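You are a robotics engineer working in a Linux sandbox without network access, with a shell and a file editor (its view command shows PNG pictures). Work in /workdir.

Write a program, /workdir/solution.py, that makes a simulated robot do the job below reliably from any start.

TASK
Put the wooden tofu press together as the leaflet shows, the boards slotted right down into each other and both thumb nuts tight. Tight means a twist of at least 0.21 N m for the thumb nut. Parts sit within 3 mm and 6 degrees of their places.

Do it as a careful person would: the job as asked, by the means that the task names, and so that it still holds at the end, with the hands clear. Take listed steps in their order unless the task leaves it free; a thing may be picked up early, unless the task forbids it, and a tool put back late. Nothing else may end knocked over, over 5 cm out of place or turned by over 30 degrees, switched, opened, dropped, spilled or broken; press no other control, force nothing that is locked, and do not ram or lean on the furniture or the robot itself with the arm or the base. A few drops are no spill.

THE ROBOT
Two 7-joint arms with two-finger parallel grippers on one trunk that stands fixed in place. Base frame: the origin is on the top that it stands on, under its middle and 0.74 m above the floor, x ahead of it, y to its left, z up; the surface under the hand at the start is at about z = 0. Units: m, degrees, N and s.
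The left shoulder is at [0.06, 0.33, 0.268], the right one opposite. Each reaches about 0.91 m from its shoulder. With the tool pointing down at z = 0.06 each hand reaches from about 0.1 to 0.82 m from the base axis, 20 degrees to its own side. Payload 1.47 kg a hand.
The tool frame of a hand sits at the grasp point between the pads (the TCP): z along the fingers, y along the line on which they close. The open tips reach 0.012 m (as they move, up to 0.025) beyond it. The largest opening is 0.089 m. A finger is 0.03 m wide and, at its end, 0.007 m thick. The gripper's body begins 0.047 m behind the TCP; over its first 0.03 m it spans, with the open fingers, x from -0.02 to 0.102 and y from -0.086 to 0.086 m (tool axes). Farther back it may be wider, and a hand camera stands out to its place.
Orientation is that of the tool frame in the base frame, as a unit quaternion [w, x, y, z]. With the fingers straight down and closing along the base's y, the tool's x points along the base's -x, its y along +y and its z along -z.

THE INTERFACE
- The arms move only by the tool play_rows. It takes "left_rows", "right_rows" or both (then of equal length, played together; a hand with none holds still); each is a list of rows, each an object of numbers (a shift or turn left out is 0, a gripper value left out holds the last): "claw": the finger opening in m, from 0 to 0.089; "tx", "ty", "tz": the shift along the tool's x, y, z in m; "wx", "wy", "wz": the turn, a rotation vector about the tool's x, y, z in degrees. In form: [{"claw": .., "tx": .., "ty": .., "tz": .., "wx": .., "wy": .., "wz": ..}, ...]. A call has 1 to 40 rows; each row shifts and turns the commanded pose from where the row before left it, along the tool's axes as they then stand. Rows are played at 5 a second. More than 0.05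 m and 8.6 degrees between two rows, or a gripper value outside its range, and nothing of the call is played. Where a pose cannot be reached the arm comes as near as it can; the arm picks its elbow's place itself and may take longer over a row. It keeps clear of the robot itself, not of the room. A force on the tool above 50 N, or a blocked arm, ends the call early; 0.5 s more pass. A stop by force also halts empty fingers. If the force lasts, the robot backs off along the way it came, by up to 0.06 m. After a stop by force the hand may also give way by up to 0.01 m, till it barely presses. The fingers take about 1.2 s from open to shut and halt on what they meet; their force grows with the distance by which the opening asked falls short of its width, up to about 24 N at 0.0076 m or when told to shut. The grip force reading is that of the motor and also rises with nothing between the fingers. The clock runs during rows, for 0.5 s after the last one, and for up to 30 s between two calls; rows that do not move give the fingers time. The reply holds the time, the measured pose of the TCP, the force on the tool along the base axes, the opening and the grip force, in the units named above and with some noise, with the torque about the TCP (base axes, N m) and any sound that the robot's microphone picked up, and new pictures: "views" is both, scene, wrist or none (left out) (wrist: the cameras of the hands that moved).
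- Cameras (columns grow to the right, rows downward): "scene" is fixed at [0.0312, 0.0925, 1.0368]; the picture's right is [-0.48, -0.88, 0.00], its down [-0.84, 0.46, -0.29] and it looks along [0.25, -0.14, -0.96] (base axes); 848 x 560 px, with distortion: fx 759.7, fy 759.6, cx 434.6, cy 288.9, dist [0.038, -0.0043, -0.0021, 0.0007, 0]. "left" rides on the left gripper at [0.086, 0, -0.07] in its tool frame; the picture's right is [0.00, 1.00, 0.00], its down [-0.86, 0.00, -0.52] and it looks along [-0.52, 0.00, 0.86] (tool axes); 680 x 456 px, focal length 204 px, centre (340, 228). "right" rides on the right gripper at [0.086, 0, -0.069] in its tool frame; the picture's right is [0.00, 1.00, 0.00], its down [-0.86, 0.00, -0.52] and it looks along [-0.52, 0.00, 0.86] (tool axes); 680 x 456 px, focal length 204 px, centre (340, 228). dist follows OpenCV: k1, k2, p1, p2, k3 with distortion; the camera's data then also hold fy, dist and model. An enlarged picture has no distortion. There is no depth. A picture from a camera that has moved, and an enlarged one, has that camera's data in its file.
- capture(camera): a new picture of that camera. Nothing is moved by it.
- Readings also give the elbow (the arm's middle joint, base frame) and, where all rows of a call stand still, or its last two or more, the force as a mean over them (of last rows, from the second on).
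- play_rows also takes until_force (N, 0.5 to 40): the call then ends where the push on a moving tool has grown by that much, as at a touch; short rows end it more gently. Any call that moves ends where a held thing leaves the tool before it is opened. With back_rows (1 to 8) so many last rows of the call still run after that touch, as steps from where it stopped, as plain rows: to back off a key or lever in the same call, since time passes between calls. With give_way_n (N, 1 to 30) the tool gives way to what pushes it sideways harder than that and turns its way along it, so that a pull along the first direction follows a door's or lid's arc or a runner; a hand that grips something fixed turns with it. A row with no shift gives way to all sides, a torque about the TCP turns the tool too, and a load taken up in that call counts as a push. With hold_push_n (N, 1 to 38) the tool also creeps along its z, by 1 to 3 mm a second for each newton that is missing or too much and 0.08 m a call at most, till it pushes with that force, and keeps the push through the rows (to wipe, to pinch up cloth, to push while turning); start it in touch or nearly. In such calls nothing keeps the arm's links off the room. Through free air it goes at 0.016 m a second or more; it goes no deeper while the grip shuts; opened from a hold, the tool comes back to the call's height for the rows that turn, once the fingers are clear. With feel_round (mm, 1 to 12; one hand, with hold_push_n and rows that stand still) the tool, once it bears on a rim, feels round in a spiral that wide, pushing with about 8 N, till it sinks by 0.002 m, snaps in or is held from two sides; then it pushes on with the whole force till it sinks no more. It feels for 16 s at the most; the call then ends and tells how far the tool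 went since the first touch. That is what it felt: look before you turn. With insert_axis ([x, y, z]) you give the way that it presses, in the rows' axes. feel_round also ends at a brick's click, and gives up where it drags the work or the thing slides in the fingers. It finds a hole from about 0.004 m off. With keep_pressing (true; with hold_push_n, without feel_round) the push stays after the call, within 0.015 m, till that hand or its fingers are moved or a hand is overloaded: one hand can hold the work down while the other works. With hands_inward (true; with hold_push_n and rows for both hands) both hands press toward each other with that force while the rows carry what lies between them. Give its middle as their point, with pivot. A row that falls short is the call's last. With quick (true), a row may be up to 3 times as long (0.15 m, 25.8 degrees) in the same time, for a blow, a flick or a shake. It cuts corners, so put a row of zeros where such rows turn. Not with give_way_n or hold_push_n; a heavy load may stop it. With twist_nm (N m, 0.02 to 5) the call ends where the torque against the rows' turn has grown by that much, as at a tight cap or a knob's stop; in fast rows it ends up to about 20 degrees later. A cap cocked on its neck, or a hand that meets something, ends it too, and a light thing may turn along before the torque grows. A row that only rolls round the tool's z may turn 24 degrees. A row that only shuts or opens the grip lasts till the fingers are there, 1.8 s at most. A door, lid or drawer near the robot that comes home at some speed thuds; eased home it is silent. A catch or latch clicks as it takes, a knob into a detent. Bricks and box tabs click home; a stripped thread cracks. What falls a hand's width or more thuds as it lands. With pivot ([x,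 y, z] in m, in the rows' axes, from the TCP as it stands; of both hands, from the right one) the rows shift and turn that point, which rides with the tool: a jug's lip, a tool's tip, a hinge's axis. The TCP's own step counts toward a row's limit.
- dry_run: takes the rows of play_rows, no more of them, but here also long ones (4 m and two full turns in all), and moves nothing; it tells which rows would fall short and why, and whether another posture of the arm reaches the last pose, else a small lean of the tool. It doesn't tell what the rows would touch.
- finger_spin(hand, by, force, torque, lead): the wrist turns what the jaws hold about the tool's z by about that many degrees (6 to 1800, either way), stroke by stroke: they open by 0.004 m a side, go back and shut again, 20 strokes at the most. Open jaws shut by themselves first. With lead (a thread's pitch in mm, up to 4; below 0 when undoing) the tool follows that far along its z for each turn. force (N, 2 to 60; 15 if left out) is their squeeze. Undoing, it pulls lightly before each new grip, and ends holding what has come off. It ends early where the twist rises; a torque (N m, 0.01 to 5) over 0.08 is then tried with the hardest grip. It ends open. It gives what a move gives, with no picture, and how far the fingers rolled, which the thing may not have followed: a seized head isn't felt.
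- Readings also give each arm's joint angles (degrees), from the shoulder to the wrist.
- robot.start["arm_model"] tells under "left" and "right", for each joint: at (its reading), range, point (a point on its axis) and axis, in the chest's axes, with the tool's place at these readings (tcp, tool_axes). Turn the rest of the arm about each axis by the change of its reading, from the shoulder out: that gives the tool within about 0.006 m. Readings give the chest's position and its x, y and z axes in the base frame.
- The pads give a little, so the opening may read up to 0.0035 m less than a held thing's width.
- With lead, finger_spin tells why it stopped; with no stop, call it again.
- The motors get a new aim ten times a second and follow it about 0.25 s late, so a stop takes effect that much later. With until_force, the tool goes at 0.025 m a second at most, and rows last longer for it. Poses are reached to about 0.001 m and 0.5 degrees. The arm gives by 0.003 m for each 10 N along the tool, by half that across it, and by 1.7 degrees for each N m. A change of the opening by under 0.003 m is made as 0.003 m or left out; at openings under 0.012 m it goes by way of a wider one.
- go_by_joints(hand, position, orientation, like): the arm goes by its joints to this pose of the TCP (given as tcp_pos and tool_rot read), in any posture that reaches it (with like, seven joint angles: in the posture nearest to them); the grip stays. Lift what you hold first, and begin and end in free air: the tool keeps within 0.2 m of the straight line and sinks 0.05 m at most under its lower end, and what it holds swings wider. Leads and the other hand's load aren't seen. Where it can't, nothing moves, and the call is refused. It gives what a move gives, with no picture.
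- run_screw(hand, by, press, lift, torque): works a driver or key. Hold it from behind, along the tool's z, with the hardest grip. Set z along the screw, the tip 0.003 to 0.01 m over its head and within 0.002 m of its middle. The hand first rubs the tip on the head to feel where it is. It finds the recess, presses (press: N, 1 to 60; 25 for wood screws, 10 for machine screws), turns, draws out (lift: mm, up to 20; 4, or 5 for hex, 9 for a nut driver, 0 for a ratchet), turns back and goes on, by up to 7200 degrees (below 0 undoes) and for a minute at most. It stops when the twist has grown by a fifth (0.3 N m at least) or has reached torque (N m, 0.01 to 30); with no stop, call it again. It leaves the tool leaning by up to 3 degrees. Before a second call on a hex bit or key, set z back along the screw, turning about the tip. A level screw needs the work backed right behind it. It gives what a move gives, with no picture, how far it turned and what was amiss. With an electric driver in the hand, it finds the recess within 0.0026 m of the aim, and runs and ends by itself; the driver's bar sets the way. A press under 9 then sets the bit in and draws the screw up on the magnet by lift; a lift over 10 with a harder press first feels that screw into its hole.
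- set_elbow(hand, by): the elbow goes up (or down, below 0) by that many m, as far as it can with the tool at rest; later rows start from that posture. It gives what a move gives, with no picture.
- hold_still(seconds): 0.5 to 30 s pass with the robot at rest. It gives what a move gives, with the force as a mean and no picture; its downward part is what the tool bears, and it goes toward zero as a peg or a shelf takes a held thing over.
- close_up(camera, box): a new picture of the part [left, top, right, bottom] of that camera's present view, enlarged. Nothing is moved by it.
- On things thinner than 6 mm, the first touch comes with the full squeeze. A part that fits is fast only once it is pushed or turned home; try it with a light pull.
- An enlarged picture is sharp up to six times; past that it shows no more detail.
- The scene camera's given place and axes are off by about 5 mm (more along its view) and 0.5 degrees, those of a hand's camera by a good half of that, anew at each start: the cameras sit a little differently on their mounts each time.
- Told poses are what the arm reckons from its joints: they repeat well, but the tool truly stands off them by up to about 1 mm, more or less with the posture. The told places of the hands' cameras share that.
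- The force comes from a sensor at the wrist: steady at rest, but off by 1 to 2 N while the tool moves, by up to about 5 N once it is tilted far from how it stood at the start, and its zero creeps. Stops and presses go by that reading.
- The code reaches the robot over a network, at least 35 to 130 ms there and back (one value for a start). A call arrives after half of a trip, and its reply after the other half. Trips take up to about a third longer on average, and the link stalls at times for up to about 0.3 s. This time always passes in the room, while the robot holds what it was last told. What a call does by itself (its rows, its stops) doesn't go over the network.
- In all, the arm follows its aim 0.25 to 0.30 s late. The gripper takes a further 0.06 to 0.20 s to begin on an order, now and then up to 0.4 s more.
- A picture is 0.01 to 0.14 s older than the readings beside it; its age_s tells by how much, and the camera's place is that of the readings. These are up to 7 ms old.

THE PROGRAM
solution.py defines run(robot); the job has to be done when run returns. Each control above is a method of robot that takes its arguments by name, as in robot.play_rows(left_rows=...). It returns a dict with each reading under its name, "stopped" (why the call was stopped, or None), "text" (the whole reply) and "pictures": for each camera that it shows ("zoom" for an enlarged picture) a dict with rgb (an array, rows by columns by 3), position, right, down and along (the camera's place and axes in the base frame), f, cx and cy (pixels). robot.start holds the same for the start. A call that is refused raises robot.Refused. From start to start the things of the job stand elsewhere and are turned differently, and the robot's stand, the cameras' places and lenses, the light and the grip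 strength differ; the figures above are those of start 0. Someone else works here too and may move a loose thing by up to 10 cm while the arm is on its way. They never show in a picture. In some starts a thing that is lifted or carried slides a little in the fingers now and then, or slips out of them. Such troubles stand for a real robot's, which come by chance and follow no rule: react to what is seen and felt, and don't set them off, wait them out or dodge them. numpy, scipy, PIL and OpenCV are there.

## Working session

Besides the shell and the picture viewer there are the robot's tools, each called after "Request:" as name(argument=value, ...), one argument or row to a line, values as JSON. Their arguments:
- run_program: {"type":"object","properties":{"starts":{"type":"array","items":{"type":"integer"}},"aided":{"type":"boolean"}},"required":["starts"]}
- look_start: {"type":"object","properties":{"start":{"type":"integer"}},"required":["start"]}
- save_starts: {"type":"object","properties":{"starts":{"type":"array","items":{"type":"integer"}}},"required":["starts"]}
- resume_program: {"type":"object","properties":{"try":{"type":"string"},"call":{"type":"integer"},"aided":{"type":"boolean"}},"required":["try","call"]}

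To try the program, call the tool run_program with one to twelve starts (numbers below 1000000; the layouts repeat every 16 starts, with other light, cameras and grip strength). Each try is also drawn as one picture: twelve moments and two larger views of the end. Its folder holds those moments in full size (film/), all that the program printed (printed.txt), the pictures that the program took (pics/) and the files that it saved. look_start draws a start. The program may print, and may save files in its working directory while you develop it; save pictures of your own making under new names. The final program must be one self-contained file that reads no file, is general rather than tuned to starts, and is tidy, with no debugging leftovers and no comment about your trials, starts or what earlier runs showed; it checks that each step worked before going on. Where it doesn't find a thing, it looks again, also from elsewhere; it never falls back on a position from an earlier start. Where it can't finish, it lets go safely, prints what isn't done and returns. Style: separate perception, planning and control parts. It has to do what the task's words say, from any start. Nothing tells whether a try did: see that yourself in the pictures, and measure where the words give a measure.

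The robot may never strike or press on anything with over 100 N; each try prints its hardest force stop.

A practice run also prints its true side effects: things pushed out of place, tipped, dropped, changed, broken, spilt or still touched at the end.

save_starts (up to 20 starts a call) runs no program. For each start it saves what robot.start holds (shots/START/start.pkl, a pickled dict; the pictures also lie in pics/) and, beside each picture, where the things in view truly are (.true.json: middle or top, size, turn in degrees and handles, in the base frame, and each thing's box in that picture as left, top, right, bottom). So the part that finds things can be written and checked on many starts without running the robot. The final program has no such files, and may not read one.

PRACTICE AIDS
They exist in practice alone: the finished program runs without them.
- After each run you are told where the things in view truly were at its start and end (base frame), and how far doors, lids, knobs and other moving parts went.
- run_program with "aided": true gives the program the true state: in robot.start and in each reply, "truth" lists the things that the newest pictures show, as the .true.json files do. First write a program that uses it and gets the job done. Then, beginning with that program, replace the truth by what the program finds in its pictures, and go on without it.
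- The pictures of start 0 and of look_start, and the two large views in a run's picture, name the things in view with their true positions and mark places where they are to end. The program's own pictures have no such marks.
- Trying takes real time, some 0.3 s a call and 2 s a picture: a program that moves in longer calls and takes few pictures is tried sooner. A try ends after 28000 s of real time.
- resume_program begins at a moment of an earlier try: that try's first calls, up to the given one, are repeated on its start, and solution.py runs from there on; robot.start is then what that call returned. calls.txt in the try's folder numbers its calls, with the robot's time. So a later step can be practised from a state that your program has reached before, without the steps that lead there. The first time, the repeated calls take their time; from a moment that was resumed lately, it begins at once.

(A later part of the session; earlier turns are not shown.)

```bash
pkill -f eval_drops; cd /workdir; ls; wc -l src/*; ls runs | tail -5
```

```text
dev
mont.py
pics
runs
shots
solution.py
src
src_v1
src_v2
src_v3
src_v4
src_v5
src_v6
start0
    21 src/00_head.py
   102 src/10_geometry.py
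   156 src/20_shape.py
    26 src/21_room.py
   252 src/22_kit.py
   104 src/24_gripper.py
    71 src/30_view.py
   127 src/32_fit.py
   129 src/34_find.py
   128 src/36_stray.py
   237 src/38_world.py
    88 src/40_arm.py
    18 src/42_room.py
   454 src/44_plan.py
    86 src/46_choose.py
   202 src/50_hand.py
    65 src/52_crew.py
   350 src/54_handle.py
   102 src/60_job.py
  2718 total
046_start113
046_start114
046_start115
046_start116
046_start117
```

```bash
cd /workdir; cat src/44_plan.py
```

```text
FINGER_SLACK = 14 * MM     # how much wider than the part the fingers come and go
CARRY_LEVEL = 0.18         # the height of a part's foot between its places
PICK_LIFT = 15 * MM        # a part first goes straight up by this much
PICK_HOVER = 60 * MM       # and from there back along the tool, to where the hand has its first close look
PLACE_HOVER = 22 * MM      # how far above its first touch a part is lined up
STEEPEST = 60 * DEG        # the most that a tool leans at a part's place
ARMS_APART = 18 * MM       # the robot keeps its arms this far from each other
HANDOVER_PLACE = (0.3, 0, 0.3)
STROKE = 90 * DEG          # how far the wrist turns a nut at one go, where there is room for that
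PARKED = np.radians([80, -5, -80, 45, 0, 130, 0])    # upright, with the shoulder's bulge turned to the back
LOOKOUTS = PARKED + np.radians([[0, 0, 0, 0, 0, 0, 0], [0, 0, 22, 0, 0, 0, 0], [0, 0, 0, 25, 0, -15, 0]])


@dataclass(frozen=True, eq=False)
class Grasp:
    """A part between the fingers; with no width, shut finger tips rest on it."""
    kind: Kind
    width: float
    held: np.ndarray    # the part's pose in the tool's frame
    cost: float = 0.0

    @property
    def opening(self):
        return self.width + FINGER_SLACK if self.width else 0.0

    @property
    def sideways(self):
        """Whether the fingers are on the part's top and foot."""
        return abs(self.held[1, 2]) > 0.7

    def tool_at(self, part):
        return part @ inverse(self.held)


@dataclass
class Way:
    """Tool poses: those that lead in from free air, and those at the goal, where room is tight."""
    aloft: list
    tight: list
    loaded: bool = True    # the part goes along the way too
    cost: float = 0.0
    stroke: float = 0.0    # how far the wrist may turn at the goal


@dataclass
class Reach:
    """The posture from which an arm goes in to a part's pose."""
    cost: float
    posture: np.ndarray
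    part: np.ndarray
    stroke: float


@dataclass
class Transfer:
    """How one arm takes a thing or, with a shift, slides it over the table."""
    cost: float
    arm: Arm
    thing: Thing
    grasp: Grasp
    pick: Reach
    shift: np.ndarray = None


def leaning_tool(lean, width, x, tip_level):
    """The tool from above that pinches at that x, with the lowest edge of its tips at that level."""
    tool = DOWN @ pose(turn=(0, lean, 0))
    downhill = -np.sign(tool[2, 0])
    pinch_x = min(abs(lean) / (30 * DEG), 1) * 8 * MM if width else FINGER_HALF_WIDTH
    pinch, lowest = (apply(tool, (downhill * out, 0, tip_reach(width))) for out in (pinch_x, FINGER_HALF_WIDTH))
    return shifted(tool, (x - pinch[0], 0, tip_level - lowest[2]))


@functools.cache
def grasps(kind, holds=()):
    """The ways to grip a part by these holds or by all of its own, the plainest first."""
    options = []
    for hold in holds or kind.holds:
        leans = np.arange(-hold.lean, hold.lean + 1e-6, 10 * DEG if kind.round else 5 * DEG)
        shifts = np.arange(hold.span[0], hold.span[1] + 1e-6, 5 * MM)
        for lean, shift, shallow in itertools.product(leans, np.union1d(-shifts, shifts), (False, True)):
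            tool = leaning_tool(lean, hold.width, shift, hold.tip_level + 2.5 * MM * shallow)
            unseen = shift < -kind.footprint[0] / 2    # all of the part lies behind the fingers, as the camera sees it
            cost = hold.cost + abs(lean) / (50 * DEG) + (abs(shift) - hold.span[0]) / 0.06 + 3 * unseen + 2 * shallow
            options.append(Grasp(kind, hold.width, inverse(tool) @ hold.rest, cost))
    return sorted(options, key=lambda grasp: grasp.cost)


def touches(thing):
    """The ways to set the shut finger tips on a thing's top, at or near its middle, the plainest first."""
    middle, skin = apply(thing.pose, thing.kind.middle), apply(thing.pose, thing.kind.shape.skin(5 * MM))
    top = skin[np.linalg.norm((skin - middle)[:, :2], axis=1) < 10 * MM, 2].max()
    tips, options = hand_points(0.0, 3 * MM), []
    for lean, bearing in [(0, 0), *itertools.product((15, 30, 45), (90, 270, 0))]:
        tool = DOWN @ pose(turn=lean * DEG * circle(1, bearing * DEG)[0])
        points = apply(tool, tips)
        tool = shifted(tool, -points[points[:, 2] < points[:, 2].min() + 0.2 * MM].mean(0))
        for way, aside in itertools.product(ways_round(flat(*middle[:2], 0, top), 8), (0, -8 * MM, 8 * MM)):
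            held = inverse(way @ shifted(tool, aside * (X_AXIS if bearing else Y_AXIS))) @ thing.pose
            options.append(Grasp(thing.kind, 0.0, held, lean / 50 + abs(aside) / 0.02 + 0.3 * (lean and not bearing)))
    return sorted(options, key=lambda grasp: grasp.cost)


def aloft(tool, grasp):
    return raised(tool, max(CARRY_LEVEL - (tool @ grasp.held)[2, 3], 0.02))


def pick_way(source, grasp):
    grip = grasp.tool_at(source)
    lifted = shifted(grip, PICK_LIFT * unit(Z_AXIS - grip[2, 1] * grip[:3, 1]))
    hover = lifted @ pose((0, 0, -PICK_HOVER))
    return Way([aloft(hover, grasp), hover, lifted], [grip])


def look_way(source, grasp):
    top, hover, _ = pick_way(source, grasp).aloft
    return Way([top, hover], [hover], loaded=False)


def handover_way(source, grasp):
    return replace(pick_way(source, grasp), loaded=False)


def slide_way(source, grasp, shift):
    way = pick_way(source, grasp)
    return Way(way.aloft, [shifted(way.tight[0], share * shift) for share in np.linspace(0, 1, 5)])


def table_way(target, grasp):
    """A hand that would lean far lets its part go tilted, and from just above the table if its tips are lower."""
    tool = grasp.tool_at(target)
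    lean = np.arctan2(tool[2, 0], -tool[2, 2])
    tilt = np.clip(abs(lean) - 35 * DEG, 0, 22 * DEG) * (target[2, 2] > 0.9)
    tool = tool @ pose(grasp.held[:3, 3], -np.sign(lean) * tilt * Y_AXIS) @ pose(-grasp.held[:3, 3])
    tool = raised(tool, -apply(tool @ grasp.held, grasp.kind.corners)[:, 2].min())
    fall = np.clip(MM - apply(tool, gripper_shape(round(grasp.opening, 3)).skin(5 * MM))[:, 2].min(), 0, 12 * MM)
    hover = raised(tool, fall + PLACE_HOVER)
    return Way([aloft(hover, grasp), hover], [raised(tool, fall)], cost=fall / 0.01 + tilt / (30 * DEG))


def place_way(target, grasp, step, stroke):
    if step.seat is None:
        return table_way(target, grasp)
    hover = raised(grasp.tool_at(target), step.gates[0] + PLACE_HOVER)
    rolls = np.linspace(0, 1.15 * stroke, 6 if stroke else 1)
    return Way([aloft(hover, grasp), hover], [grasp.tool_at(target @ flat(0, 0, -roll)) for roll in rolls],
               cost=1.5 * (0 < stroke < STROKE), stroke=stroke)


def filled_in(poses, step):
    """The poses with more between them."""
    filled = [poses[0]]
    for start, end in zip(poses, poses[1:]):
        filled += [between(start, end, share) for share in np.linspace(0, 1, int(distance(start, end) / step) + 2)[1:]]
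    return filled


def cheapest(options):
    return min(filter(None, options), key=lambda option: option.cost, default=None)


class Planner:
    """Finds grasps, postures and routes that keep clear of the world and of the robot itself."""

    def __init__(self, arms, world):
        self.arms, self.world = arms, world
        self.feet = np.vstack([FOOT_BALLS + (*arm.shoulder[:2], 0, 0) for arm in arms])
        self.tried = []    # tool poses that have been gone for; a second try prefers another
        self.slid = []     # from where things have been slid, and by which shift; none is tried twice

    @staticmethod
    def strain(arm, postures):
        """The cost of postures that are twisted, near a joint's end, straight at the wrist, or near a stall."""
        twist = np.clip(np.abs(postures[..., ::2]) - (2.2, 0.3, 0.5, 1.6), 0, None) @ (3, 0.3, 0.15, 0.08)
        ends = shortfall(arm.slack(postures), 20 * DEG) + shortfall(np.abs(postures[..., 5]), 20 * DEG)
        return twist + ends + 10 * sum(shortfall(np.abs(postures - stall).max(-1), 45 * DEG) for stall in arm.stalls)

    def other(self, arm):
        return self.arms[1 - self.arms.index(arm)]

    def gaps(self, arm, postures, other, room, points):
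        """For each posture, the least gap of the links to anything and of the hand to the arm and the other's balls."""
        balls, tools = arm.balls(postures)
        moving, hand = balls[:, BALL_LINKS >= 2], as_balls(placed_all(tools, points))
        return np.min([room.gaps(moving[..., :3], moving[..., 3]).min(1), (moving[..., 2] - moving[..., 3]).min(1),
                       ball_gaps(moving, other) - ARMS_APART, ball_gaps(hand, np.r_[other, self.feet]),
                       ball_gaps(balls[:, BALL_LINKS >= 5], balls[:, BALL_LINKS <= 2]),
                       ball_gaps(hand, balls[:, BALL_LINKS <= 3])], 0)

    def tracks(self, arm, postures, poses, room, opening, other_posture, margin):
        """What it costs to lead the tool through the poses from each posture, and the postures at the end."""
        track, keeps_up = arm.follow(postures, filled_in(poses, 0.05))
        other = self.other(arm).balls(other_posture[None])[0][0]
        gaps = self.gaps(arm, track.reshape(-1, 7), other, room, hand_points(opening, 0.025))
        gaps = gaps.reshape(track.shape[:2]).min(1)
        costs = self.strain(arm, track).max(1) + 1.5 * shortfall(gaps, 0.04)
        costs[~keeps_up | (gaps < margin) | (arm.slack(track).min(1) < 4 * DEG)] = np.inf
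        return costs, track[:, -1]

    def posture_for(self, arm, way, room, opening, other_posture=PARKED):
        """The cost and the best posture from which the arm can lead its tool along the way."""
        poses = (way.aloft + way.tight)[::-1]
        postures = arm.solve(poses[0])
        if not len(postures):
            return np.inf, None
        costs, ends = self.tracks(arm, postures, poses, room, opening, other_posture, 6 * MM)
        return costs.min(), ends[costs.argmin()]

    @staticmethod
    def crowding(way, grasp, room, margin=1.5 * MM):
        """The cost of a way for the hand and its part; infinite where either comes within the margin of something."""
        if way.tight[0][2, 2] > -np.cos(STEEPEST):
            return np.inf
        points = hand_points(grasp.opening, 5 * MM)
        points = points[points[:, 2] > -0.135]
        near_tips = points[:, 2] > tip_reach(grasp.opening) - 0.025
        gaps = room.gaps(placed_all(way.tight, points), far=0.012)
        if gaps.min() < margin or (apply(way.tight[0], points)[:, 2] - 8 * MM * ~near_tips).min() < margin - MM:
            return np.inf
        hand = room.gaps(placed_all(filled_in(way.aloft, 0.03), hand_points(grasp.opening, 8 * MM)), far=0.012).min()
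        parts = [tool @ grasp.held for tool in filled_in(way.aloft, 0.015) + way.tight]
        part = room.gaps(placed_all(parts, grasp.kind.shape.skin(8 * MM))).min(1)
        if hand < margin or way.loaded and part.min() < min(margin, part[-len(way.tight)] - MM):
            return np.inf
        return 3 * shortfall(min((gaps + 7 * MM * near_tips).min(), hand), 0.011)

    def ways_in(self, grasp, places, room, make_way, margin=1.5 * MM):
        """For each of the part's poses, (the way's cost, that pose, the way), the cheapest first."""
        options = []
        for part in places:
            way = make_way(part, grasp)
            tries = sum(np.abs(offset(tool, way.tight[0]) / np.repeat([12 * MM, 12 * DEG], 3)).max() < 1
                        for tool in self.tried)
            underfoot = ball_gaps(as_balls(apply(way.tight[0], hand_points(grasp.opening, 0.025))), self.feet) < 4 * MM
            cost = np.inf if underfoot else self.crowding(way, grasp, room, margin) + tries + way.cost
            options.append((cost, part, way))
        return sorted(options, key=lambda option: option[0])

    def ways_to_target(self, grasp, step, target, room, margin=1.5 * MM):
        """The ways in to a step's target; where room is short, a nut is turned by shorter strokes."""
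        targets = ways_round(target, 16 if step.screwed else step.kind.turns)
        options = []
        for stroke in (STROKE, 0.75 * STROKE) if step.screwed else (0.0,):
            make_way = functools.partial(place_way, step=step, stroke=stroke)
            options += self.ways_in(grasp, targets, room, make_way, margin)
        return sorted(options, key=lambda option: option[0])

    def reach(self, arm, grasp, options, room, other_posture=PARKED):
        """The cheapest of the ways in for one arm, if it has one."""
        best = None
        for crowding, part, way in options:
            if crowding + 0.05 >= (best.cost if best else np.inf):
                break
            cost, posture = self.posture_for(arm, way, room, grasp.opening, other_posture)
            cost += crowding + max(0.0, -arm.side * part[1, 3])
            if cost < (best.cost if best else np.inf):
                best = Reach(cost, posture, part, way.stroke)
        return best

    def placing(self, arm, grasp, step, target):
        """How the arm sets down the part that it holds, if it can."""
        if not step.accepts(grasp.held):
            return None
        room = Room(self.world.solids())
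        return self.reach(arm, grasp, self.ways_to_target(grasp, step, target, room, 0.0), room)

    def transfer(self, thing, step, target):
        """The best way to take the thing from where it is to the target."""
        room, best = Room(self.world.solids(thing)), None
        for grasp in grasps(thing.kind, step.holds):
            bound = best.cost - grasp.cost - 0.1 if best else np.inf
            if bound < 0.15:
                break
            picks = self.ways_in(grasp, ways_round(thing.pose, thing.kind.turns), room, pick_way)
            if picks[0][0] >= bound:
                continue
            places = self.ways_to_target(grasp, step, target, room)
            for arm in self.arms if picks[0][0] + places[0][0] < bound else []:
                pick = self.reach(arm, grasp, picks, room)
                place = pick and self.reach(arm, grasp, places, room)
                if place:
                    best = cheapest([best, Transfer(grasp.cost + pick.cost + place.cost, arm, thing, grasp, pick)])
        return best

    def picks(self, thing, source, holds=(), most=np.inf, make_way=pick_way):
        """Ways to take the thing up from a source, by grasps that cost that much at most, the plainest first."""
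        room = Room(self.world.solids(thing))
        for grasp in itertools.takewhile(lambda grasp: grasp.cost < most, grasps(thing.kind, holds)):
            options = self.ways_in(grasp, ways_round(source, thing.kind.turns), room, make_way)
            for arm in self.arms:
                pick = self.reach(arm, grasp, options, room)
                if pick:
                    yield Transfer(grasp.cost + pick.cost, arm, thing, grasp, pick)

    def closer_look(self, thing):
        """A way to take the thing that is only known to be free as far as the first close look."""
        return cheapest(itertools.islice(self.picks(thing, thing.pose, make_way=look_way), 12))

    def still_free(self, transfer, way, posture, other_posture):
        """Whether an arm that has come near a thing can go on along the way, now that this is known exactly."""
        room, grasp = Room(self.world.solids(transfer.thing)), transfer.grasp
        poses = [transfer.arm.forward(posture[None])[0][0], *way.tight]
        costs, _ = self.tracks(transfer.arm, posture[None], poses, room, grasp.opening, other_posture, 4.5 * MM)
        return np.isfinite(costs[0] + self.crowding(way, grasp, room, 0.0))

    def taking_over(self, arm, grasp, posture):
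        """How the other arm takes the part that this one holds out in that posture, if it can."""
        tool, taker = arm.forward(posture[None])[0][0], self.other(arm)
        thing, best = Thing(grasp.kind, tool @ grasp.held), None
        room = Room(self.world.solids() + [(gripper_shape(round(grasp.opening, 3), True), tool)])
        for other in grasps(grasp.kind, grasp.kind.holds[:1]):
            if other.held[2, 2] < -np.cos(DEG):
                options = self.ways_in(other, ways_round(thing.pose, 2), room, handover_way, 8 * MM)
                pick = self.reach(taker, other, options, room, posture)
                best = cheapest([best, pick and Transfer(other.cost + pick.cost, taker, thing, other, pick)])
        return best

    def holding_out(self, arm, grasp):
        """The posture in which the arm offers a part that it holds sideways; the two tools will meet in a V."""
        tools = [pose(HANDOVER_PLACE, (-arm.side * 45 * DEG, 0, 0)) @ way for way in ways_round(DOWN, 2)]
        tool = max(tools, key=lambda tool: (tool @ grasp.held)[2, 2])
        way = Way([tool, tool @ pose((0, 0, -PICK_HOVER))], [tool])
        cost, posture = self.posture_for(arm, way, Room(self.world.solids()), grasp.opening)
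        return posture if np.isfinite(cost) and self.taking_over(arm, grasp, posture) else None

    def sideways_pick(self, thing):
        """The way to take up a thing that lies on its side, so that the other hand can take it over."""
        picks = self.picks(thing, thing.pose, thing.kind.side_holds) if thing.kind.side_holds else ()
        return next((pick for pick in sorted(itertools.islice(picks, 60), key=lambda pick: pick.cost)
                     if self.holding_out(pick.arm, pick.grasp) is not None), None)

    def sweep_gaps(self, thing, shift):
        """The gaps round the thing's skin, one row for each stage of a shift."""
        sweep = apply(thing.pose, thing.kind.shape.skin(8 * MM)) + np.linspace(0, shift, 9)[:, None]
        to_feet = ball_gaps(as_balls(sweep[..., None, :]), self.feet)
        return np.minimum(Room(self.world.solids(thing)).gaps(sweep, far=0.03), to_feet)

    def slide_cost(self, thing, shift):
        """The cost of taking the thing up after it has been slid by that shift; infinite if something is in the way."""
        holds, gaps = thing.kind.holds_for(thing.pose), self.sweep_gaps(thing, shift).min(1)
        would_tip = apply(thing.pose, thing.kind.corners)[:, 2].max() > 0.04
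        if gaps.min() < min(3 * MM, gaps[0] - MM) or (would_tip and holds) or thing.kind.soft:
            return np.inf
        if not holds:
            return 0.0
        pick = next(self.picks(thing, shifted(thing.pose, shift), holds, holds[0].cost + 0.3), None)
        return pick.cost if pick else np.inf

    def nudge_cost(self, thing, shift):
        """A rough cost for a shift toward open space, on which the thing may tip, turn or ride over what it meets."""
        gaps = self.sweep_gaps(thing, shift)
        overlaps = np.clip(-gaps, 0, 5 * MM).mean(1)
        rearward = shortfall(thing.pose[0, 3] + shift[0], 0.12)
        return (overlaps.max() - overlaps[0]) / (0.1 * MM) - gaps[-1].mean() / (4 * MM) + rearward

    def drags(self, thing, options, shift):
        """The ways to slide the thing by that shift, with the given touches."""
        room, make_way = Room(self.world.solids(thing)), functools.partial(slide_way, shift=shift)
        for grasp in options:
            ways = self.ways_in(grasp, [thing.pose], room, make_way, 5 * MM)
            for arm in self.arms:
                reach = self.reach(arm, grasp, ways, room)
                if reach:
                    yield Transfer(grasp.cost + reach.cost, arm, thing, grasp, reach, shift)

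    def slide(self, thing, cost_of):
        """How a thing that no grasp gets at is slid to where there is room, or into a pose that has a hold."""
        usable = (grasp for grasp in touches(thing) if any(self.drags(thing, [grasp], np.zeros(3))))
        options, middle = list(itertools.islice(usable, 40)), apply(thing.pose, thing.kind.middle)
        tried = [shift for start, shift in self.slid if np.linalg.norm(start - middle) < 0.02]
        shifts = [length * way for length in (0.04, 0.07, 0.11) for way in circle(12, yaw_of(thing.pose))
                  if options and all(np.linalg.norm(length * way - shift) > 0.025 for shift in tried)]
        costs = np.array([cost_of(thing, shift) + 8 * np.linalg.norm(shift) for shift in shifts])
        for i in np.argsort(costs)[:np.isfinite(costs).sum()]:
            best = cheapest(self.drags(thing, options, shifts[i]))
            if best:
                return replace(best, cost=best.cost + costs[i])
        return None

    def free_places(self, kind, target, rests=None):
        """Free places on the table for a part, upright or in the given rests, the handiest for a target first."""
        ample = 0.12 if rests else 0.04    # a toppled part needs room for a hand that leans
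        rests = rests or [flat(0, 0, yaw * DEG) for yaw in ((0,) if kind.round else (0, 90, 45, -45))]
        spots = np.mgrid[0.15:0.46:0.025, -0.55:0.5:0.025, 0.005:0.006].reshape(3, -1).T
        room, needed, skin = Room(self.world.solids()), kind.footprint[0] / 2 + 0.02, kind.shape.skin(8 * MM)
        spare = room.gaps(spots, far=needed + ample) - needed
        bearings = spots[:, :2] - np.where(spots[:, 1:2] > 0, *(arm.shoulder[:2] for arm in self.arms))
        stretch = np.linalg.norm(bearings, axis=1)
        costs = np.abs(stretch - 0.33) + 0.3 * np.linalg.norm(spots - target[:3, 3], axis=1) - 3 * spare + (spare < 0)
        costs[(spare < -kind.footprint[0] / 2) | (stretch < 0.2)] = np.inf
        chosen = []
        for i in np.argsort(costs)[:np.isfinite(costs).sum()]:
            if len(chosen) < 6 and all(np.linalg.norm(spots[i] - spot) > 0.07 for spot in chosen):
                places = [flat(*spots[i, :2], np.arctan2(*bearings[i, ::-1])) @ rest for rest in rests]
                places = [place for place in places if room.gaps(apply(place, skin)).min() > 0.015]
                chosen += [spots[i]] * bool(places)
                yield from places

    def lying_places(self, kind, lay):
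        """The free places near a pose, with the part tilted as in that pose."""
        rest = shifted(lay, -np.r_[apply(lay, kind.middle)[:2], apply(lay, kind.corners)[:, 2].min()])
        return self.free_places(kind, lay, [way @ rest for way in ways_round(pose(), 8)])

    def route(self, arm, start, goal, other_posture, points):
        """Postures to pass through on a free way between two postures, if there is one.

        The points cover the hand and its load, in the tool's frame.
        """
        room, other = Room(self.world.solids()), self.other(arm).all_balls(other_posture)

        def gaps(postures):
            hand = placed_all(arm.forward(postures)[0], points)
            return np.min([self.gaps(arm, postures, other, room, points), room.gaps(hand).min(1),
                           hand[..., 2].min(1) - 0.13], 0)

        @functools.cache
        def free(i, j):
            span = np.abs(nodes[j] - nodes[i]).max()
            shares = np.linspace(0, 1, int(span / (4 * DEG)) + 2)
            wanted = np.full(len(shares), 0.02)
            for node, way in ((i, shares * span), (j, (1 - shares) * span)):
                if node < 2:
                    wanted = np.minimum(wanted, ends[node] - 3 * MM + 0.015 * way)
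            return (gaps(nodes[i] + np.outer(shares, nodes[j] - nodes[i])) > wanted).all()

        ends, detours = gaps(np.array([start, goal])), self.detours(arm, start, goal)
        nodes = np.r_[[start, goal], detours[gaps(detours) > 0.025]]
        lengths = np.linalg.norm((nodes[:, None] - nodes) * (1, 1, 1, 1, 0.5, 0.5, 0.2), axis=2) + 0.2
        for _ in range(500):
            previous, route = dijkstra(lengths, indices=1, return_predecessors=True)[1], [0]
            if previous[0] < 0:
                break
            while route[-1] != 1:
                route.append(previous[route[-1]])
            blocked = next((leg for leg in zip(route, route[1:]) if not free(*sorted(leg))), None)
            if not blocked:
                return list(nodes[route[1:]])
            lengths[blocked], lengths[blocked[::-1]] = 0, 0
        return None

    @staticmethod
    def detours(arm, start, goal):
        """Postures that may help to get round something: higher up, further out, parked, and some near those."""
        detours = [PARKED, start, goal]
        for posture in (start, goal, (start + goal) / 2):
            tool = arm.forward(posture[None])[0][0]
            inward = unit((0.3, 0.1 * arm.side, tool[2, 3]) - tool[:3, 3])
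            for shift in (0.08 * Z_AXIS, 0.18 * Z_AXIS, 0.08 * (inward + Z_AXIS), 0.16 * inward + 0.08 * Z_AXIS):
                track, keeps_up = arm.follow(posture[None], filled_in([tool, shifted(tool, shift)], 0.06))
                detours += [track[0, -1]] if keeps_up[0] else []
        detours = np.array([np.r_[detour[:6], end[6]] for detour in detours for end in (start, goal)])
        strays = np.repeat(detours, 2, 0) + np.random.default_rng(0).normal(0, 15 * DEG, (2 * len(detours), 7))
        detours = np.r_[detours, strays]
        return detours[arm.slack(detours) > 4 * DEG]
```

```bash
cd /workdir; cat src/46_choose.py src/60_job.py; cat dev/eval_drops.py
```

```text
class Chooser:
    """Decides which part is taken next, and how."""

    DETOUR = 2.0    # what it costs to set a part down and take it again

    def __init__(self, planner):
        self.planner, self.world = planner, planner.world
        self.considered = set()

    def ahead(self, step):
        """A planner for the time when that step's turn has come."""
        return Planner(self.planner.arms, self.world.up_to(step))

    def stopovers(self, kind):
        """The free places from which a part of that kind can be taken to its seat when its turn comes."""
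        step = self.world.step_for(kind)
        later, target = self.ahead(step), self.world.seat_of(step)
        return (place for place in self.planner.free_places(kind, target)
                if later.transfer(Thing(kind, place), step, target))

    def halfway_places(self, kind, lay):
        """The free places at which a part that lay toppled can lie on its side, so as to be set upright next."""
        if tilt_of(lay) > 45 * DEG and not kind.side_holds:
            lay = next(filter(on_its_side, kind.rests), lay)
            for place in self.planner.lying_places(kind, lay):
                upright = flat(*apply(place, kind.middle)[:2], yaw_of(place))
                if self.planner.transfer(Thing(kind, place), Step(kind, None), upright):
                    yield place

    def to_stopover(self, things):
        """The taking of one of the things to a stopover or, if it is toppled, to where it is easier to set upright."""
        kind = things[0].kind
        lays = [thing.pose for thing in things if tilt_of(thing.pose) > 45 * DEG]
        places = itertools.chain(self.stopovers(kind), *(self.halfway_places(kind, lay) for lay in lays),
                                 *(self.planner.lying_places(kind, lay) for lay in lays))
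        transfers = (cheapest(self.planner.transfer(thing, Step(kind, None), place) for thing in things)
                     for place in places)
        return next(filter(None, transfers), None)

    def making_way(self):
        """The taking of a part that can be gripped now, but hardly once the press has grown beside it."""
        for thing in self.world.loose:
            if thing not in self.considered and distance(thing.pose, self.world.base.pose) < 0.2:
                self.considered.add(thing)
                later, now = (len(list(itertools.islice(planner.picks(thing, thing.pose), 10)))
                              for planner in (self.ahead(self.world.step_for(thing.kind)), self.planner))
                if 2 * later < now:
                    return self.to_stopover([thing])
        return None

    def clearing(self, things):
        """The taking away of another part that lies close to one of the things."""
        room = Room([(thing.kind.shape, thing.pose) for thing in things])
        near = [other for other in self.world.loose if other not in things
                and room.gaps(apply(other.pose, other.kind.shape.skin(8 * MM))).min() < 15 * MM]
        return cheapest(self.to_stopover([other]) for other in near if any(self.planner.picks(other, other.pose)))

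    def for_step(self, step):
        """The plainest way to get at a part for the step."""
        planner, things = self.planner, self.world.loose_ones(step.kind)
        handy = [thing for thing in things if any(planner.picks(thing, thing.pose))]
        straight = cheapest(planner.transfer(thing, step, self.world.seat_of(step)) for thing in handy)
        awkward = straight.pick.cost - self.DETOUR if straight else np.inf
        stopover = handy and awkward > 0 and self.to_stopover(handy)
        return ((stopover if stopover and stopover.pick.cost < awkward else straight)
                or cheapest(map(planner.sideways_pick, things))
                or cheapest(planner.closer_look(thing) for thing in things if not thing.examined)
                or cheapest(planner.slide(thing, planner.slide_cost) for thing in things)
                or self.clearing(things)
                or cheapest(planner.slide(thing, planner.nudge_cost) for thing in things))

    def lodged(self, step):
        """How to get at a part that has fallen into the step's place, or has been left in it, if there is one."""
        target = self.world.seat_of(step)
        for thing in self.world.loose_ones(step.kind):
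            x, y, z = (thing.pose - target)[:3, 3]
            entered = z < step.gates[-1] + (3 * MM if step.screwed else -2 * MM)
            square = step.kind.round or abs(wrapped(yaw_of(thing.pose) - yaw_of(target), np.pi)) < 5 * DEG
            if entered and square and np.hypot(x, y) < 4 * MM and tilt_of(thing.pose) < 10 * DEG:
                rest = replace(self.world, loose=[other for other in self.world.loose if other is not thing])
                planner = Planner(self.planner.arms, rest)
                for grasp, arm in itertools.product(grasps(step.kind, step.holds), planner.arms):
                    reach = planner.placing(arm, grasp, step, target)
                    if reach:
                        return Transfer(reach.cost, arm, thing, grasp, replace(reach, part=raised(reach.part, z)))
        return None
# =============================================================================
# The job
# =============================================================================


class Job:
    """Goes through the leaflet's steps; after a setback it looks the table over again."""

    SETBACKS = 12    # for one step
    MOVES = 40

    def __init__(self, robot):
        self.crew, self.failures = Crew(robot), (Setback, robot.Refused)
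        self.world, self.planner, self.chooser = self.crew.world, self.crew.planner, Chooser(self.crew.planner)
        self.taken_over = Counter()
        self.in_doubt = True    # things may not be where the world has them

    def fetch(self, step):
        """With empty hands: take a part up, slide one out, or go on with one that is in its place."""
        crew, chooser = self.crew, self.chooser
        if not self.world.loose_ones(step.kind):
            raise Setback(f"no {step.kind.name} is in sight")
        lodged = (step.screwed or self.taken_over[step] < 2) and chooser.lodged(step)
        transfer = lodged or chooser.making_way() or chooser.for_step(step)
        if not transfer:
            self.world.misses += [thing.pose for thing in self.world.loose_ones(step.kind)]
            raise Setback(f"the {step.kind.name} is out of reach")
        hand = crew.hand_of(transfer.arm)
        crew.park(crew.other(hand))
        if lodged:
            self.taken_over[step] += 1
            Fitter(crew, hand, step, transfer.pick).take_over(transfer)
        elif transfer.shift is None:
            Taker(crew, transfer).take()
        else:
            Taker(crew, transfer).slide()
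            self.in_doubt = True

    def put_aside(self, hand, *choices):
        """Set the hand's part down at the first of the choices of places that it gets to, or else as it lay."""
        kind = hand.load.kind
        for target in itertools.chain(*choices, self.planner.lying_places(kind, hand.lay)):
            reach = self.planner.placing(hand.arm, hand.load, Step(kind, None), target)
            if reach:
                return set_down(self.crew, hand, reach)
        raise Setback(f"there is no place to set the {kind.name} down")

    def deliver(self, hand, step):
        """With a part in the hand: build it in, hand it over, or set it down for another grasp."""
        crew, load = self.crew, hand.load
        crew.park(crew.other(hand))
        if load.sideways:
            posture = self.planner.holding_out(hand.arm, load)
            return self.put_aside(hand) if posture is None else hand_over(crew, hand, posture)
        reach = load.kind is step.kind and self.planner.placing(hand.arm, load, step, self.world.seat_of(step))
        if reach:
            return Fitter(crew, hand, step, reach).build_in()
        return self.put_aside(hand, self.chooser.stopovers(load.kind), self.chooser.halfway_places(load.kind, hand.lay))

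    def build(self):
        """Work till all steps are done, or one has been tried long enough."""
        setbacks, moves = Counter(), Counter()
        while self.world.steps_left:
            step = self.world.steps_left[0]
            moves[step] += 1
            if setbacks[step] >= self.SETBACKS or moves[step] > self.MOVES:
                return
            try:
                if self.in_doubt:
                    self.crew.take_stock(LOOKOUTS[max(setbacks[step] - 1, 0) % len(LOOKOUTS)])
                self.in_doubt = False
                if self.crew.carrier:
                    self.deliver(self.crew.carrier, step)
                else:
                    self.fetch(step)
            except self.failures as setback:
                print(f"Setback: {setback}.")
                setbacks[step] += 1
                self.in_doubt = not isinstance(setback, Misfit) or bool(self.crew.carrier)

    def clear_hands(self):
        """Set down what is still held, and park."""
        for _ in range(3):
            hand = self.crew.carrier
            try:
                if hand:
                    hand.rise()
                    self.put_aside(hand)
            except self.failures as setback:
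                print(f"Setback: {setback}.")
        self.crew.park_both()

    def run(self):
        self.crew.wake()
        self.build()
        self.clear_hands()
        missing = ", ".join(step.kind.name for step in self.world.steps_left)
        print(f"Not built in: {missing}." if missing else "The press is together.")


def run(robot):
    Job(robot).run()
exec(open('/workdir/dev/phys.py').read())
cases=pickle.load(open('/tmp/drops_%s.pkl'%sys.argv[1],'rb')); ids=eval(sys.argv[2])
for n in ids:
    if n>=len(cases): break
    c=cases[n]; w=restore(c['lay'],c); P=Planner(arms_of(c['lay']),w); C=Chooser(P); t0=time.time(); out=[]; kind=w.steps_left[0].kind; ok=True
    for it in range(12):
        if not w.steps_left or w.steps_left[0].kind is not kind: break
        st=w.steps_left[0]; tr=C.lodged(st) or C.for_step(st)
        if not tr:
            ok=False; break
        if tr.shift is not None:
            tool=tr.grasp.tool_at(tr.pick.part); P.tried.append(tool); mid=apply(tr.thing.pose,tr.thing.kind.middle); P.slid.append((mid,tr.shift)); before=tr.thing.pose; old=[(t,t.pose) for t in w.loose if t is not tr.thing]
            drag(w,tool,tr.shift); m=tr.thing.kind.middle
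            out.append('slide %s->%s%s'%((tr.shift[:2]/MM).round(),((apply(tr.thing.pose,m)-apply(before,m))/MM).round(),' MOVED'*any(distance(t.pose,p)>.01 for t,p in old))); continue
        if tr.thing.kind is not kind:
            pl=next(filter(None,(P.placing(tr.arm,tr.grasp,Step(tr.thing.kind,None),p) for p in C.stopovers(tr.thing.kind))),None); out.append('clear '+tr.thing.kind.name+('' if pl else ' NOPLACE'))
            if pl: tr.thing.pose=pl.part
            else: w.loose.remove(tr.thing)
            p=Phys(w); p.run(1.0); p.read(); continue
        out.append(('side' if tr.grasp.sideways else 'take')+' %.1f'%tr.cost); w.loose.remove(tr.thing); w.built.append(Thing(st.kind,st.seat))
        p=Phys(w); p.run(1.0); p.read()
    else: ok=False
    if not ok: pickle.dump(dict(save(w),lay=c['lay']),open('/tmp/fail_%s_%d.pkl'%(sys.argv[1],n),'wb'))
    print(n,c['lay'],kind.name,'OK' if ok else 'FAIL',' | '.join(out),'%.0fs'%(time.time()-t0),flush=True)
```

```bash
cd /workdir; cat src/54_handle.py
```

```text
GUARD = 6.0    # newtons at which a move that should be free stops


class Taker:
    """Picks a part up, or slides it over the table."""

    SLIDING_PUSH = 6.0    # N
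    MOST_PULL = 9.0

    def __init__(self, crew, transfer):
        self.crew, self.world, self.transfer = crew, crew.world, transfer
        self.hand = crew.hand_of(transfer.arm)
        self.thing, self.kind, self.grasp = transfer.thing, transfer.thing.kind, transfer.grasp

    def way_in(self, doubt):
        """Look at the part, and give the way to it as it lies now."""
        fit = sight_loose(self.hand, self.world, self.thing, doubt)
        if fit.support < 0.5 or fit.quality < 0.45:
            self.world.misses.append(self.thing.pose)
            raise Setback(f"the {self.kind.name} is not where it was")
        self.world.correct(self.thing, fit.pose)
        as_planned = fit.pose @ flat(0, 0, offset(fit.pose, self.transfer.pick.part)[5])
        for place in [fit.pose] + [as_planned] * self.kind.round:    # the pads can turn a round part
            way = pick_way(place, self.grasp)
            if self.crew.planner.still_free(self.transfer, way, self.hand.posture, self.crew.other(self.hand).posture):
                return way
        self.hand.rise()
        raise Misfit(f"there is no room to grip the {self.kind.name} that way")

    def come_near(self):
        """Bring the hand to just above the part; gives the way on from there."""
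        hand, pick = self.hand, self.transfer.pick
        way = pick_way(pick.part, self.grasp)
        self.crew.planner.tried.append(way.tight[0])
        hand.set_opening(self.grasp.opening)
        self.crew.travel(hand, pick.posture)
        self.thing.pose = pick.part
        hand.go(way.aloft[1], until_force=GUARD)
        way = self.way_in(5 * MM)
        hand.go(*way.aloft[1:], step=0.005, until_force=GUARD)
        return way

    def grip(self):
        """Shut the fingers, which centre the part and square it between them."""
        hand, planned = self.hand, self.grasp.held
        hand.set_opening(self.grasp.width - 1.5 * MM if self.kind.soft else 0.0)
        hand.play([{}])
        seen = inverse(hand.tool) @ self.thing.pose
        hand.taken = pose(np.where(Y_AXIS, planned[:3, 3], seen[:3, 3]),
                          turn_of(seen @ inverse(planned)) * Y_AXIS) @ pose(turn=planned[:3, :3])
        hand.load, hand.lay = replace(self.grasp, held=hand.taken), self.thing.pose
        hand.check_load()
        self.world.loose.remove(self.thing)

    def take_hold(self):
        hand = self.hand
        hand.go(self.come_near().tight[0], step=0.004, until_force=GUARD)
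        way = self.way_in(2 * MM)
        if distance(hand.tool, way.tight[0]) > 1.2 * MM:
            hand.ease_to(way.tight[0], until_force=GUARD)
        self.grip()

    def take(self):
        hand = self.hand
        self.take_hold()
        top, hover, lifted = pick_way(hand.part, hand.load).aloft
        if not hand.move(lifted, step=0.005, until_force=self.MOST_PULL):
            hand.check_load()
            hand.let_go(self.grasp.opening)
            raise Setback(f"the {self.kind.name} does not come free")
        hand.go(hover, top)
        watch_load(hand, self.world, [hand.look_at(apply(hand.part, self.kind.corners))])

    def slide(self):
        """Drag the thing along under the finger tips, till they meet something or run off it."""
        hand, shift = self.hand, self.transfer.shift
        self.crew.planner.slid.append((apply(self.thing.pose, self.kind.middle), shift))
        hand.move(raised(self.come_near().tight[0], -4 * MM), step=0.002, until_force=3)
        if not hand.stopped:
            raise Setback(f"the finger tips do not meet the {self.kind.name}")
        pushing, start = {"hold_push_n": self.SLIDING_PUSH, "insert_axis": hand.downward}, hand.tool
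        hand.play([{}] * 5, **pushing)
        count = round(np.linalg.norm(shift) / 0.01)
        for _ in range(count):
            hand.move(shifted(hand.tool, shift / count), step=0.003, **pushing)
            if hand.stopped or (start - hand.tool)[2, 3] > 15 * MM or np.hypot(*hand.force[:2]) > 2 * self.SLIDING_PUSH:
                break
        hand.rise()


def watch_load(hand, world, views):
    """See how the hand holds its part now; it is taken to have slid only if that fits clearly better."""
    load = hand.load
    fit, slid = sight_held(hand, world, views, hand.taken, 0.5 * MM), sight_held(hand, world, views, load.held, 6 * MM)
    if slid.quality > fit.quality + 0.12 and slid.support > fit.support:
        fit, hand.taken = slid, inverse(hand.tool) @ slid.pose
    if fit.support < 0.35 and load.kind.soft:
        hand.load = None
        raise Setback(f"the {load.kind.name} is not between the fingers")
    hand.load = replace(load, held=inverse(hand.tool) @ fit.pose)


def hand_over(crew, giver, posture):
    """Hold the part out in that posture, and let the other hand take it by its top."""
    crew.travel(giver, posture)
    watch_load(giver, crew.world, [giver.look_at(apply(giver.part, giver.load.kind.corners))])
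    transfer = crew.planner.taking_over(giver.arm, giver.load, giver.posture)
    if not transfer:
        raise Setback(f"the other hand does not get at the {giver.load.kind.name}")
    crew.world.loose.append(transfer.thing)
    Taker(crew, transfer).take_hold()
    giver.let_go(giver.load.opening)
    giver.go(giver.tool @ pose((0, 0, -0.11)), step=0.01, until_force=GUARD)


def set_down(crew, hand, reach):
    """Set the hand's part down on the table."""
    crew.travel(hand, reach.posture)
    watch_load(hand, crew.world, [hand.look_at(apply(hand.part, hand.load.kind.corners))])
    grasp = hand.load
    way = table_way(reach.part, grasp)
    hand.go(*way.aloft, until_force=GUARD)
    hand.move(raised(way.tight[0], -3 * MM), step=0.002, until_force=3)
    hand.check_load()
    crew.world.loose.append(Thing(grasp.kind, reach.part))
    hand.let_go(grasp.opening)
    hand.go(*pick_way(hand.tool @ grasp.held, grasp).aloft[::-1], step=0.01)


class Fitter:
    """Builds the hand's part into the press."""

    ABOVE = 4 * MM         # how far above a gate a part is lined up
    IN_LINE = 0.5 * MM
    HOME = 2.5 * MM
    FIRM = 8.0             # N; a part that bears this push can feel for its way in
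    ASIDES = np.array([(0, 0), (0, 0), (1, 0), (-1, 0), (0, 1), (0, -1), (2, 0), (-2, 0)])

    def __init__(self, crew, hand, step, reach):
        self.crew, self.world, self.hand, self.step, self.kind = crew, crew.world, hand, step, step.kind
        self.posture, self.stroke = reach.posture, reach.stroke
        self.seat = flat(*step.seat[:2, 3], yaw_of(inverse(self.world.base.pose) @ reach.part), step.seat[2, 3])

    @property
    def target(self):
        return self.world.base.pose @ self.seat

    @property
    def height(self):
        """How far the held part is above its seat."""
        return self.hand.part[2, 3] - self.target[2, 3]

    def watch_base(self, views, doubt, blockers=()):
        fit = sight_base(self.hand, self.world, views, blockers, doubt)
        if fit.support < 0.45 or fit.weakest < 0.15:
            raise Setback("the base is not where it was")
        self.world.base.pose = flat(*fit.pose[:2, 3], yaw_of(fit.pose), fit.pose[2, 3])

    def look(self, points):
        """A view of the whole base and a closer one of the points."""
        return [self.hand.look_at(apply(self.world.base.pose, BASE.corners)), self.hand.look_at(points)]

    def measure(self):
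        """See how the held part stands to the base."""
        hand, corners = self.hand, self.kind.corners
        mouth = apply(raised(self.target, min(self.step.gates[0], self.height)), corners * (1, 1, 0))
        views = self.look(np.r_[apply(hand.part, corners), mouth])
        watch_load(hand, self.world, views)
        self.watch_base(views, 2 * MM)
        if self.kind.round:
            self.seat = flat(*self.seat[:2, 3], yaw_of(inverse(self.world.base.pose) @ hand.part), self.seat[2, 3])

    def line_up(self, height, aside):
        """Bring the part to that height above its seat, as nearly as the arm's play allows."""
        hand, goal = self.hand, self.target @ pose((*aside, height))
        for _ in range(6):
            miss = apply(hand.part, self.kind.corners) - apply(goal, self.kind.corners)
            if np.hypot(*miss[:, :2].T).max() < self.IN_LINE and np.abs(miss[:, 2]).max() < 1.5 * MM:
                break
            hand.ease_to(hand.load.tool_at(goal), until_force=GUARD)
            hand.check_load()

    def lower(self, height):
        """Go straight down to that height above the seat, or till the part meets something, and look."""
        hand = self.hand
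        hand.move(raised(hand.tool, height - self.height), step=1.5 * MM, until_force=self.step.push)
        hand.check_load()
        self.measure()

    def approach(self):
        hand = self.hand
        self.crew.travel(hand, self.posture)
        views = [hand.look_at(apply(self.world.base.pose, BASE.corners), 15 * MM)]
        self.watch_base(views, 6 * MM)
        way = place_way(self.target, hand.load, self.step, self.stroke)
        self.crew.planner.tried.append(way.tight[0])
        if np.isinf(Planner.crowding(way, hand.load, Room(self.world.solids()), -0.5 * MM)):
            raise Setback(f"there is no room to set the {self.kind.name} in")
        hand.go(*way.aloft, until_force=GUARD)
        self.measure()

    def pass_gate(self, gate, aside):
        """Lead the part through a gate, on to just above the next one or to its seat; tells whether it got through."""
        step = self.step
        then = max([other + self.ABOVE for other in step.gates if other < gate], default=-3 * MM)
        enough = gate - step.entry if step.entry and then < 0 else max(then, 0) + self.HOME
        self.line_up(gate + self.ABOVE, aside)
        self.lower(then)
        if self.height > enough and step.push >= self.FIRM:
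            self.hand.feel_round(step.push)
            self.lower(then)
        return self.height < enough

    def insert(self):
        """Lead the part through its gates; where it sticks, back off and try again a little to one side."""
        gates = list(self.step.gates)
        self.line_up(gates[0] + self.ABOVE, (0, 0))
        self.measure()
        for aside in self.ASIDES * self.step.play:
            while gates and self.pass_gate(gates[0], aside):
                gates.pop(0)
            if not gates:
                return
            self.hand.go(raised(self.hand.tool, gates[0] + self.ABOVE - self.height), step=0.003)
        raise Setback(f"the {self.kind.name} does not go in")

    def press_home(self):
        """Press on the part's top with the finger tips, on either side in turn; tells whether it is felt to be home."""
        hand, top, felt = self.hand, self.kind.corners[:, 2].max(), []
        hand.set_opening(0.0)
        points = apply(hand.tool, hand_points(0.0, 3 * MM))
        tips = shifted(hand.tool, -points[points[:, 2] < points[:, 2].min() + MM].mean(0))
        for x in np.array([-1, 1, -1, 1, -1]) * 23 * MM:
            home = shifted(tips, apply(self.target, (x, 0, top)))
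            above = raised(home, self.step.gates[-1] + 10 * MM)
            hand.go(above, step=0.01, until_force=GUARD)
            hand.move(raised(home, -5 * MM), step=0.002, until_force=12)
            felt.append(abs(hand.tool[2, 3] - home[2, 3]) < self.HOME)
            hand.go(above, step=0.01)
            if felt[-2:] == [True, True]:
                return True
        return False

    def look_at_seat(self, doubt):
        """With the part let go in its place: see where the base stands now; gives the views."""
        views = self.look(apply(self.target, self.kind.corners))
        self.watch_base(views, doubt, [(self.kind.shape, self.target)])
        return views

    def looks_right(self):
        """Look at how the part sits; a nut, which has been felt to be tight, gets the benefit of the doubt."""
        fit = sight_seated(self.hand, self.world, self.look_at_seat(2 * MM), self.kind, self.target)
        miss = apply(fit.pose, self.kind.corners) - apply(self.target, self.kind.corners)
        return miss[:, 2].max() < 3 * MM if fit.support > 0.6 else self.step.screwed

    def finish(self):
        """Screw the held part home if it is a nut, let go, and see to it that the part sits right."""
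        hand, opening = self.hand, self.hand.load.opening
        home = self.height < self.HOME or self.kind.round
        if self.step.screwed:
            Screwer(self).screw_home()
        hand.let_go(opening)
        hand.go(raised(hand.tool, self.step.gates[0] + PLACE_HOVER), step=0.005, until_force=GUARD)
        if not (home and self.looks_right()) and (self.kind.round or not (self.press_home() or self.looks_right())):
            raise Setback(f"the {self.kind.name} does not sit right")
        self.world.built.append(Thing(self.kind, self.seat))
        hand.rise()

    def build_in(self):
        self.approach()
        self.insert()
        self.finish()

    def take_over(self, transfer):
        """Go on with a part that is in its place already, but perhaps not home."""
        Taker(self.crew, transfer).take_hold()
        self.measure()
        if not self.step.screwed:
            self.lower(-3 * MM)
        self.finish()


class Screwer:
    """Runs the hand's nut, which rests on its thread, down to its seat and tightens it."""

    PUSH = 5.0         # N; keeps the base from turning along, and takes little from the grip
    TIGHT = 0.21       # N m
    AMPLE = 0.32
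    OPEN = 40 * MM
    MOST_TURN = 4000 * DEG

    def __init__(self, fitter):
        self.fitter, self.hand, self.stroke = fitter, fitter.hand, fitter.stroke
        self.start = flat(0, 0, yaw_of(self.hand.tool) - np.pi, self.hand.load.tool_at(fitter.target)[2, 3]) @ DOWN

    def turn_back(self):
        """Let the nut go, and bring the hand to where a stroke begins."""
        hand, start = self.hand, shifted(self.start, self.fitter.target[:3, 3] * (1, 1, 0))
        if hand.opening < NUT.holds[0].width - 4 * MM:
            hand.set_opening(self.OPEN)
            raise Setback("the thumb nut is not between the fingers")
        hand.roll(offset(hand.tool, start)[5], [{"claw": self.OPEN}])
        if distance(hand.tool, start) > MM:
            hand.ease_to(start)

    def centre(self):
        """The strokes can shift the base; a hand that stands off the nut's axis would then drag it about."""
        self.fitter.look_at_seat(5 * MM)
        self.turn_back()

    def brisk_stroke(self):
        """Tells whether the nut turned freely."""
        free = self.hand.roll(self.stroke, [{"claw": 0.0}], twist_nm=0.12)
        self.turn_back()
        return free

    def slow_stroke(self):
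        """Turn till the torque is ample or the pads ride up over the nut's lobes; gives the torque that it bore."""
        hand, step, window = self.hand, 2.5 * DEG, 4
        at_rest, twists = hand.mean_twist(5), []
        hand.set_opening(0.0)
        narrowest = hand.opening
        hand.play([{}] * 4, hold_push_n=self.PUSH)
        while len(twists) * step < self.stroke:
            hand.play([{"wz": step / DEG}, {}], hold_push_n=self.PUSH)
            twists.append(hand.twist - at_rest)
            narrowest = min(narrowest, hand.opening)
            borne = np.convolve(twists, np.ones(window) / window)
            slipping = narrowest < NUT.holds[0].width + 0.3 * MM and hand.opening > narrowest + 0.7 * MM
            if slipping or borne.max() > self.AMPLE or (borne > 0.15).sum() * step > 50 * DEG:
                break
        self.turn_back()
        return borne.max()

    def screw_home(self):
        hand = self.hand
        hand.play_all([{"wz": self.stroke / DEG / 12, "tz": 0.1 * MM}] * 12, twist_nm=0.15)
        hand.load = None
        self.turn_back()
        resisted = 0.0    # the turn of the strokes in which it has been hard to turn
        for _ in range(int(self.MOST_TURN / self.stroke)):
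            if resisted or not self.brisk_stroke():
                self.centre()
                borne = self.slow_stroke()
                resisted += self.stroke * (borne > 0.15)
                if borne > self.TIGHT + 0.03 or (resisted > 200 * DEG and borne > self.TIGHT):
                    return
                if resisted > 400 * DEG:
                    break
        raise Setback("the thumb nut does not get tight")
```

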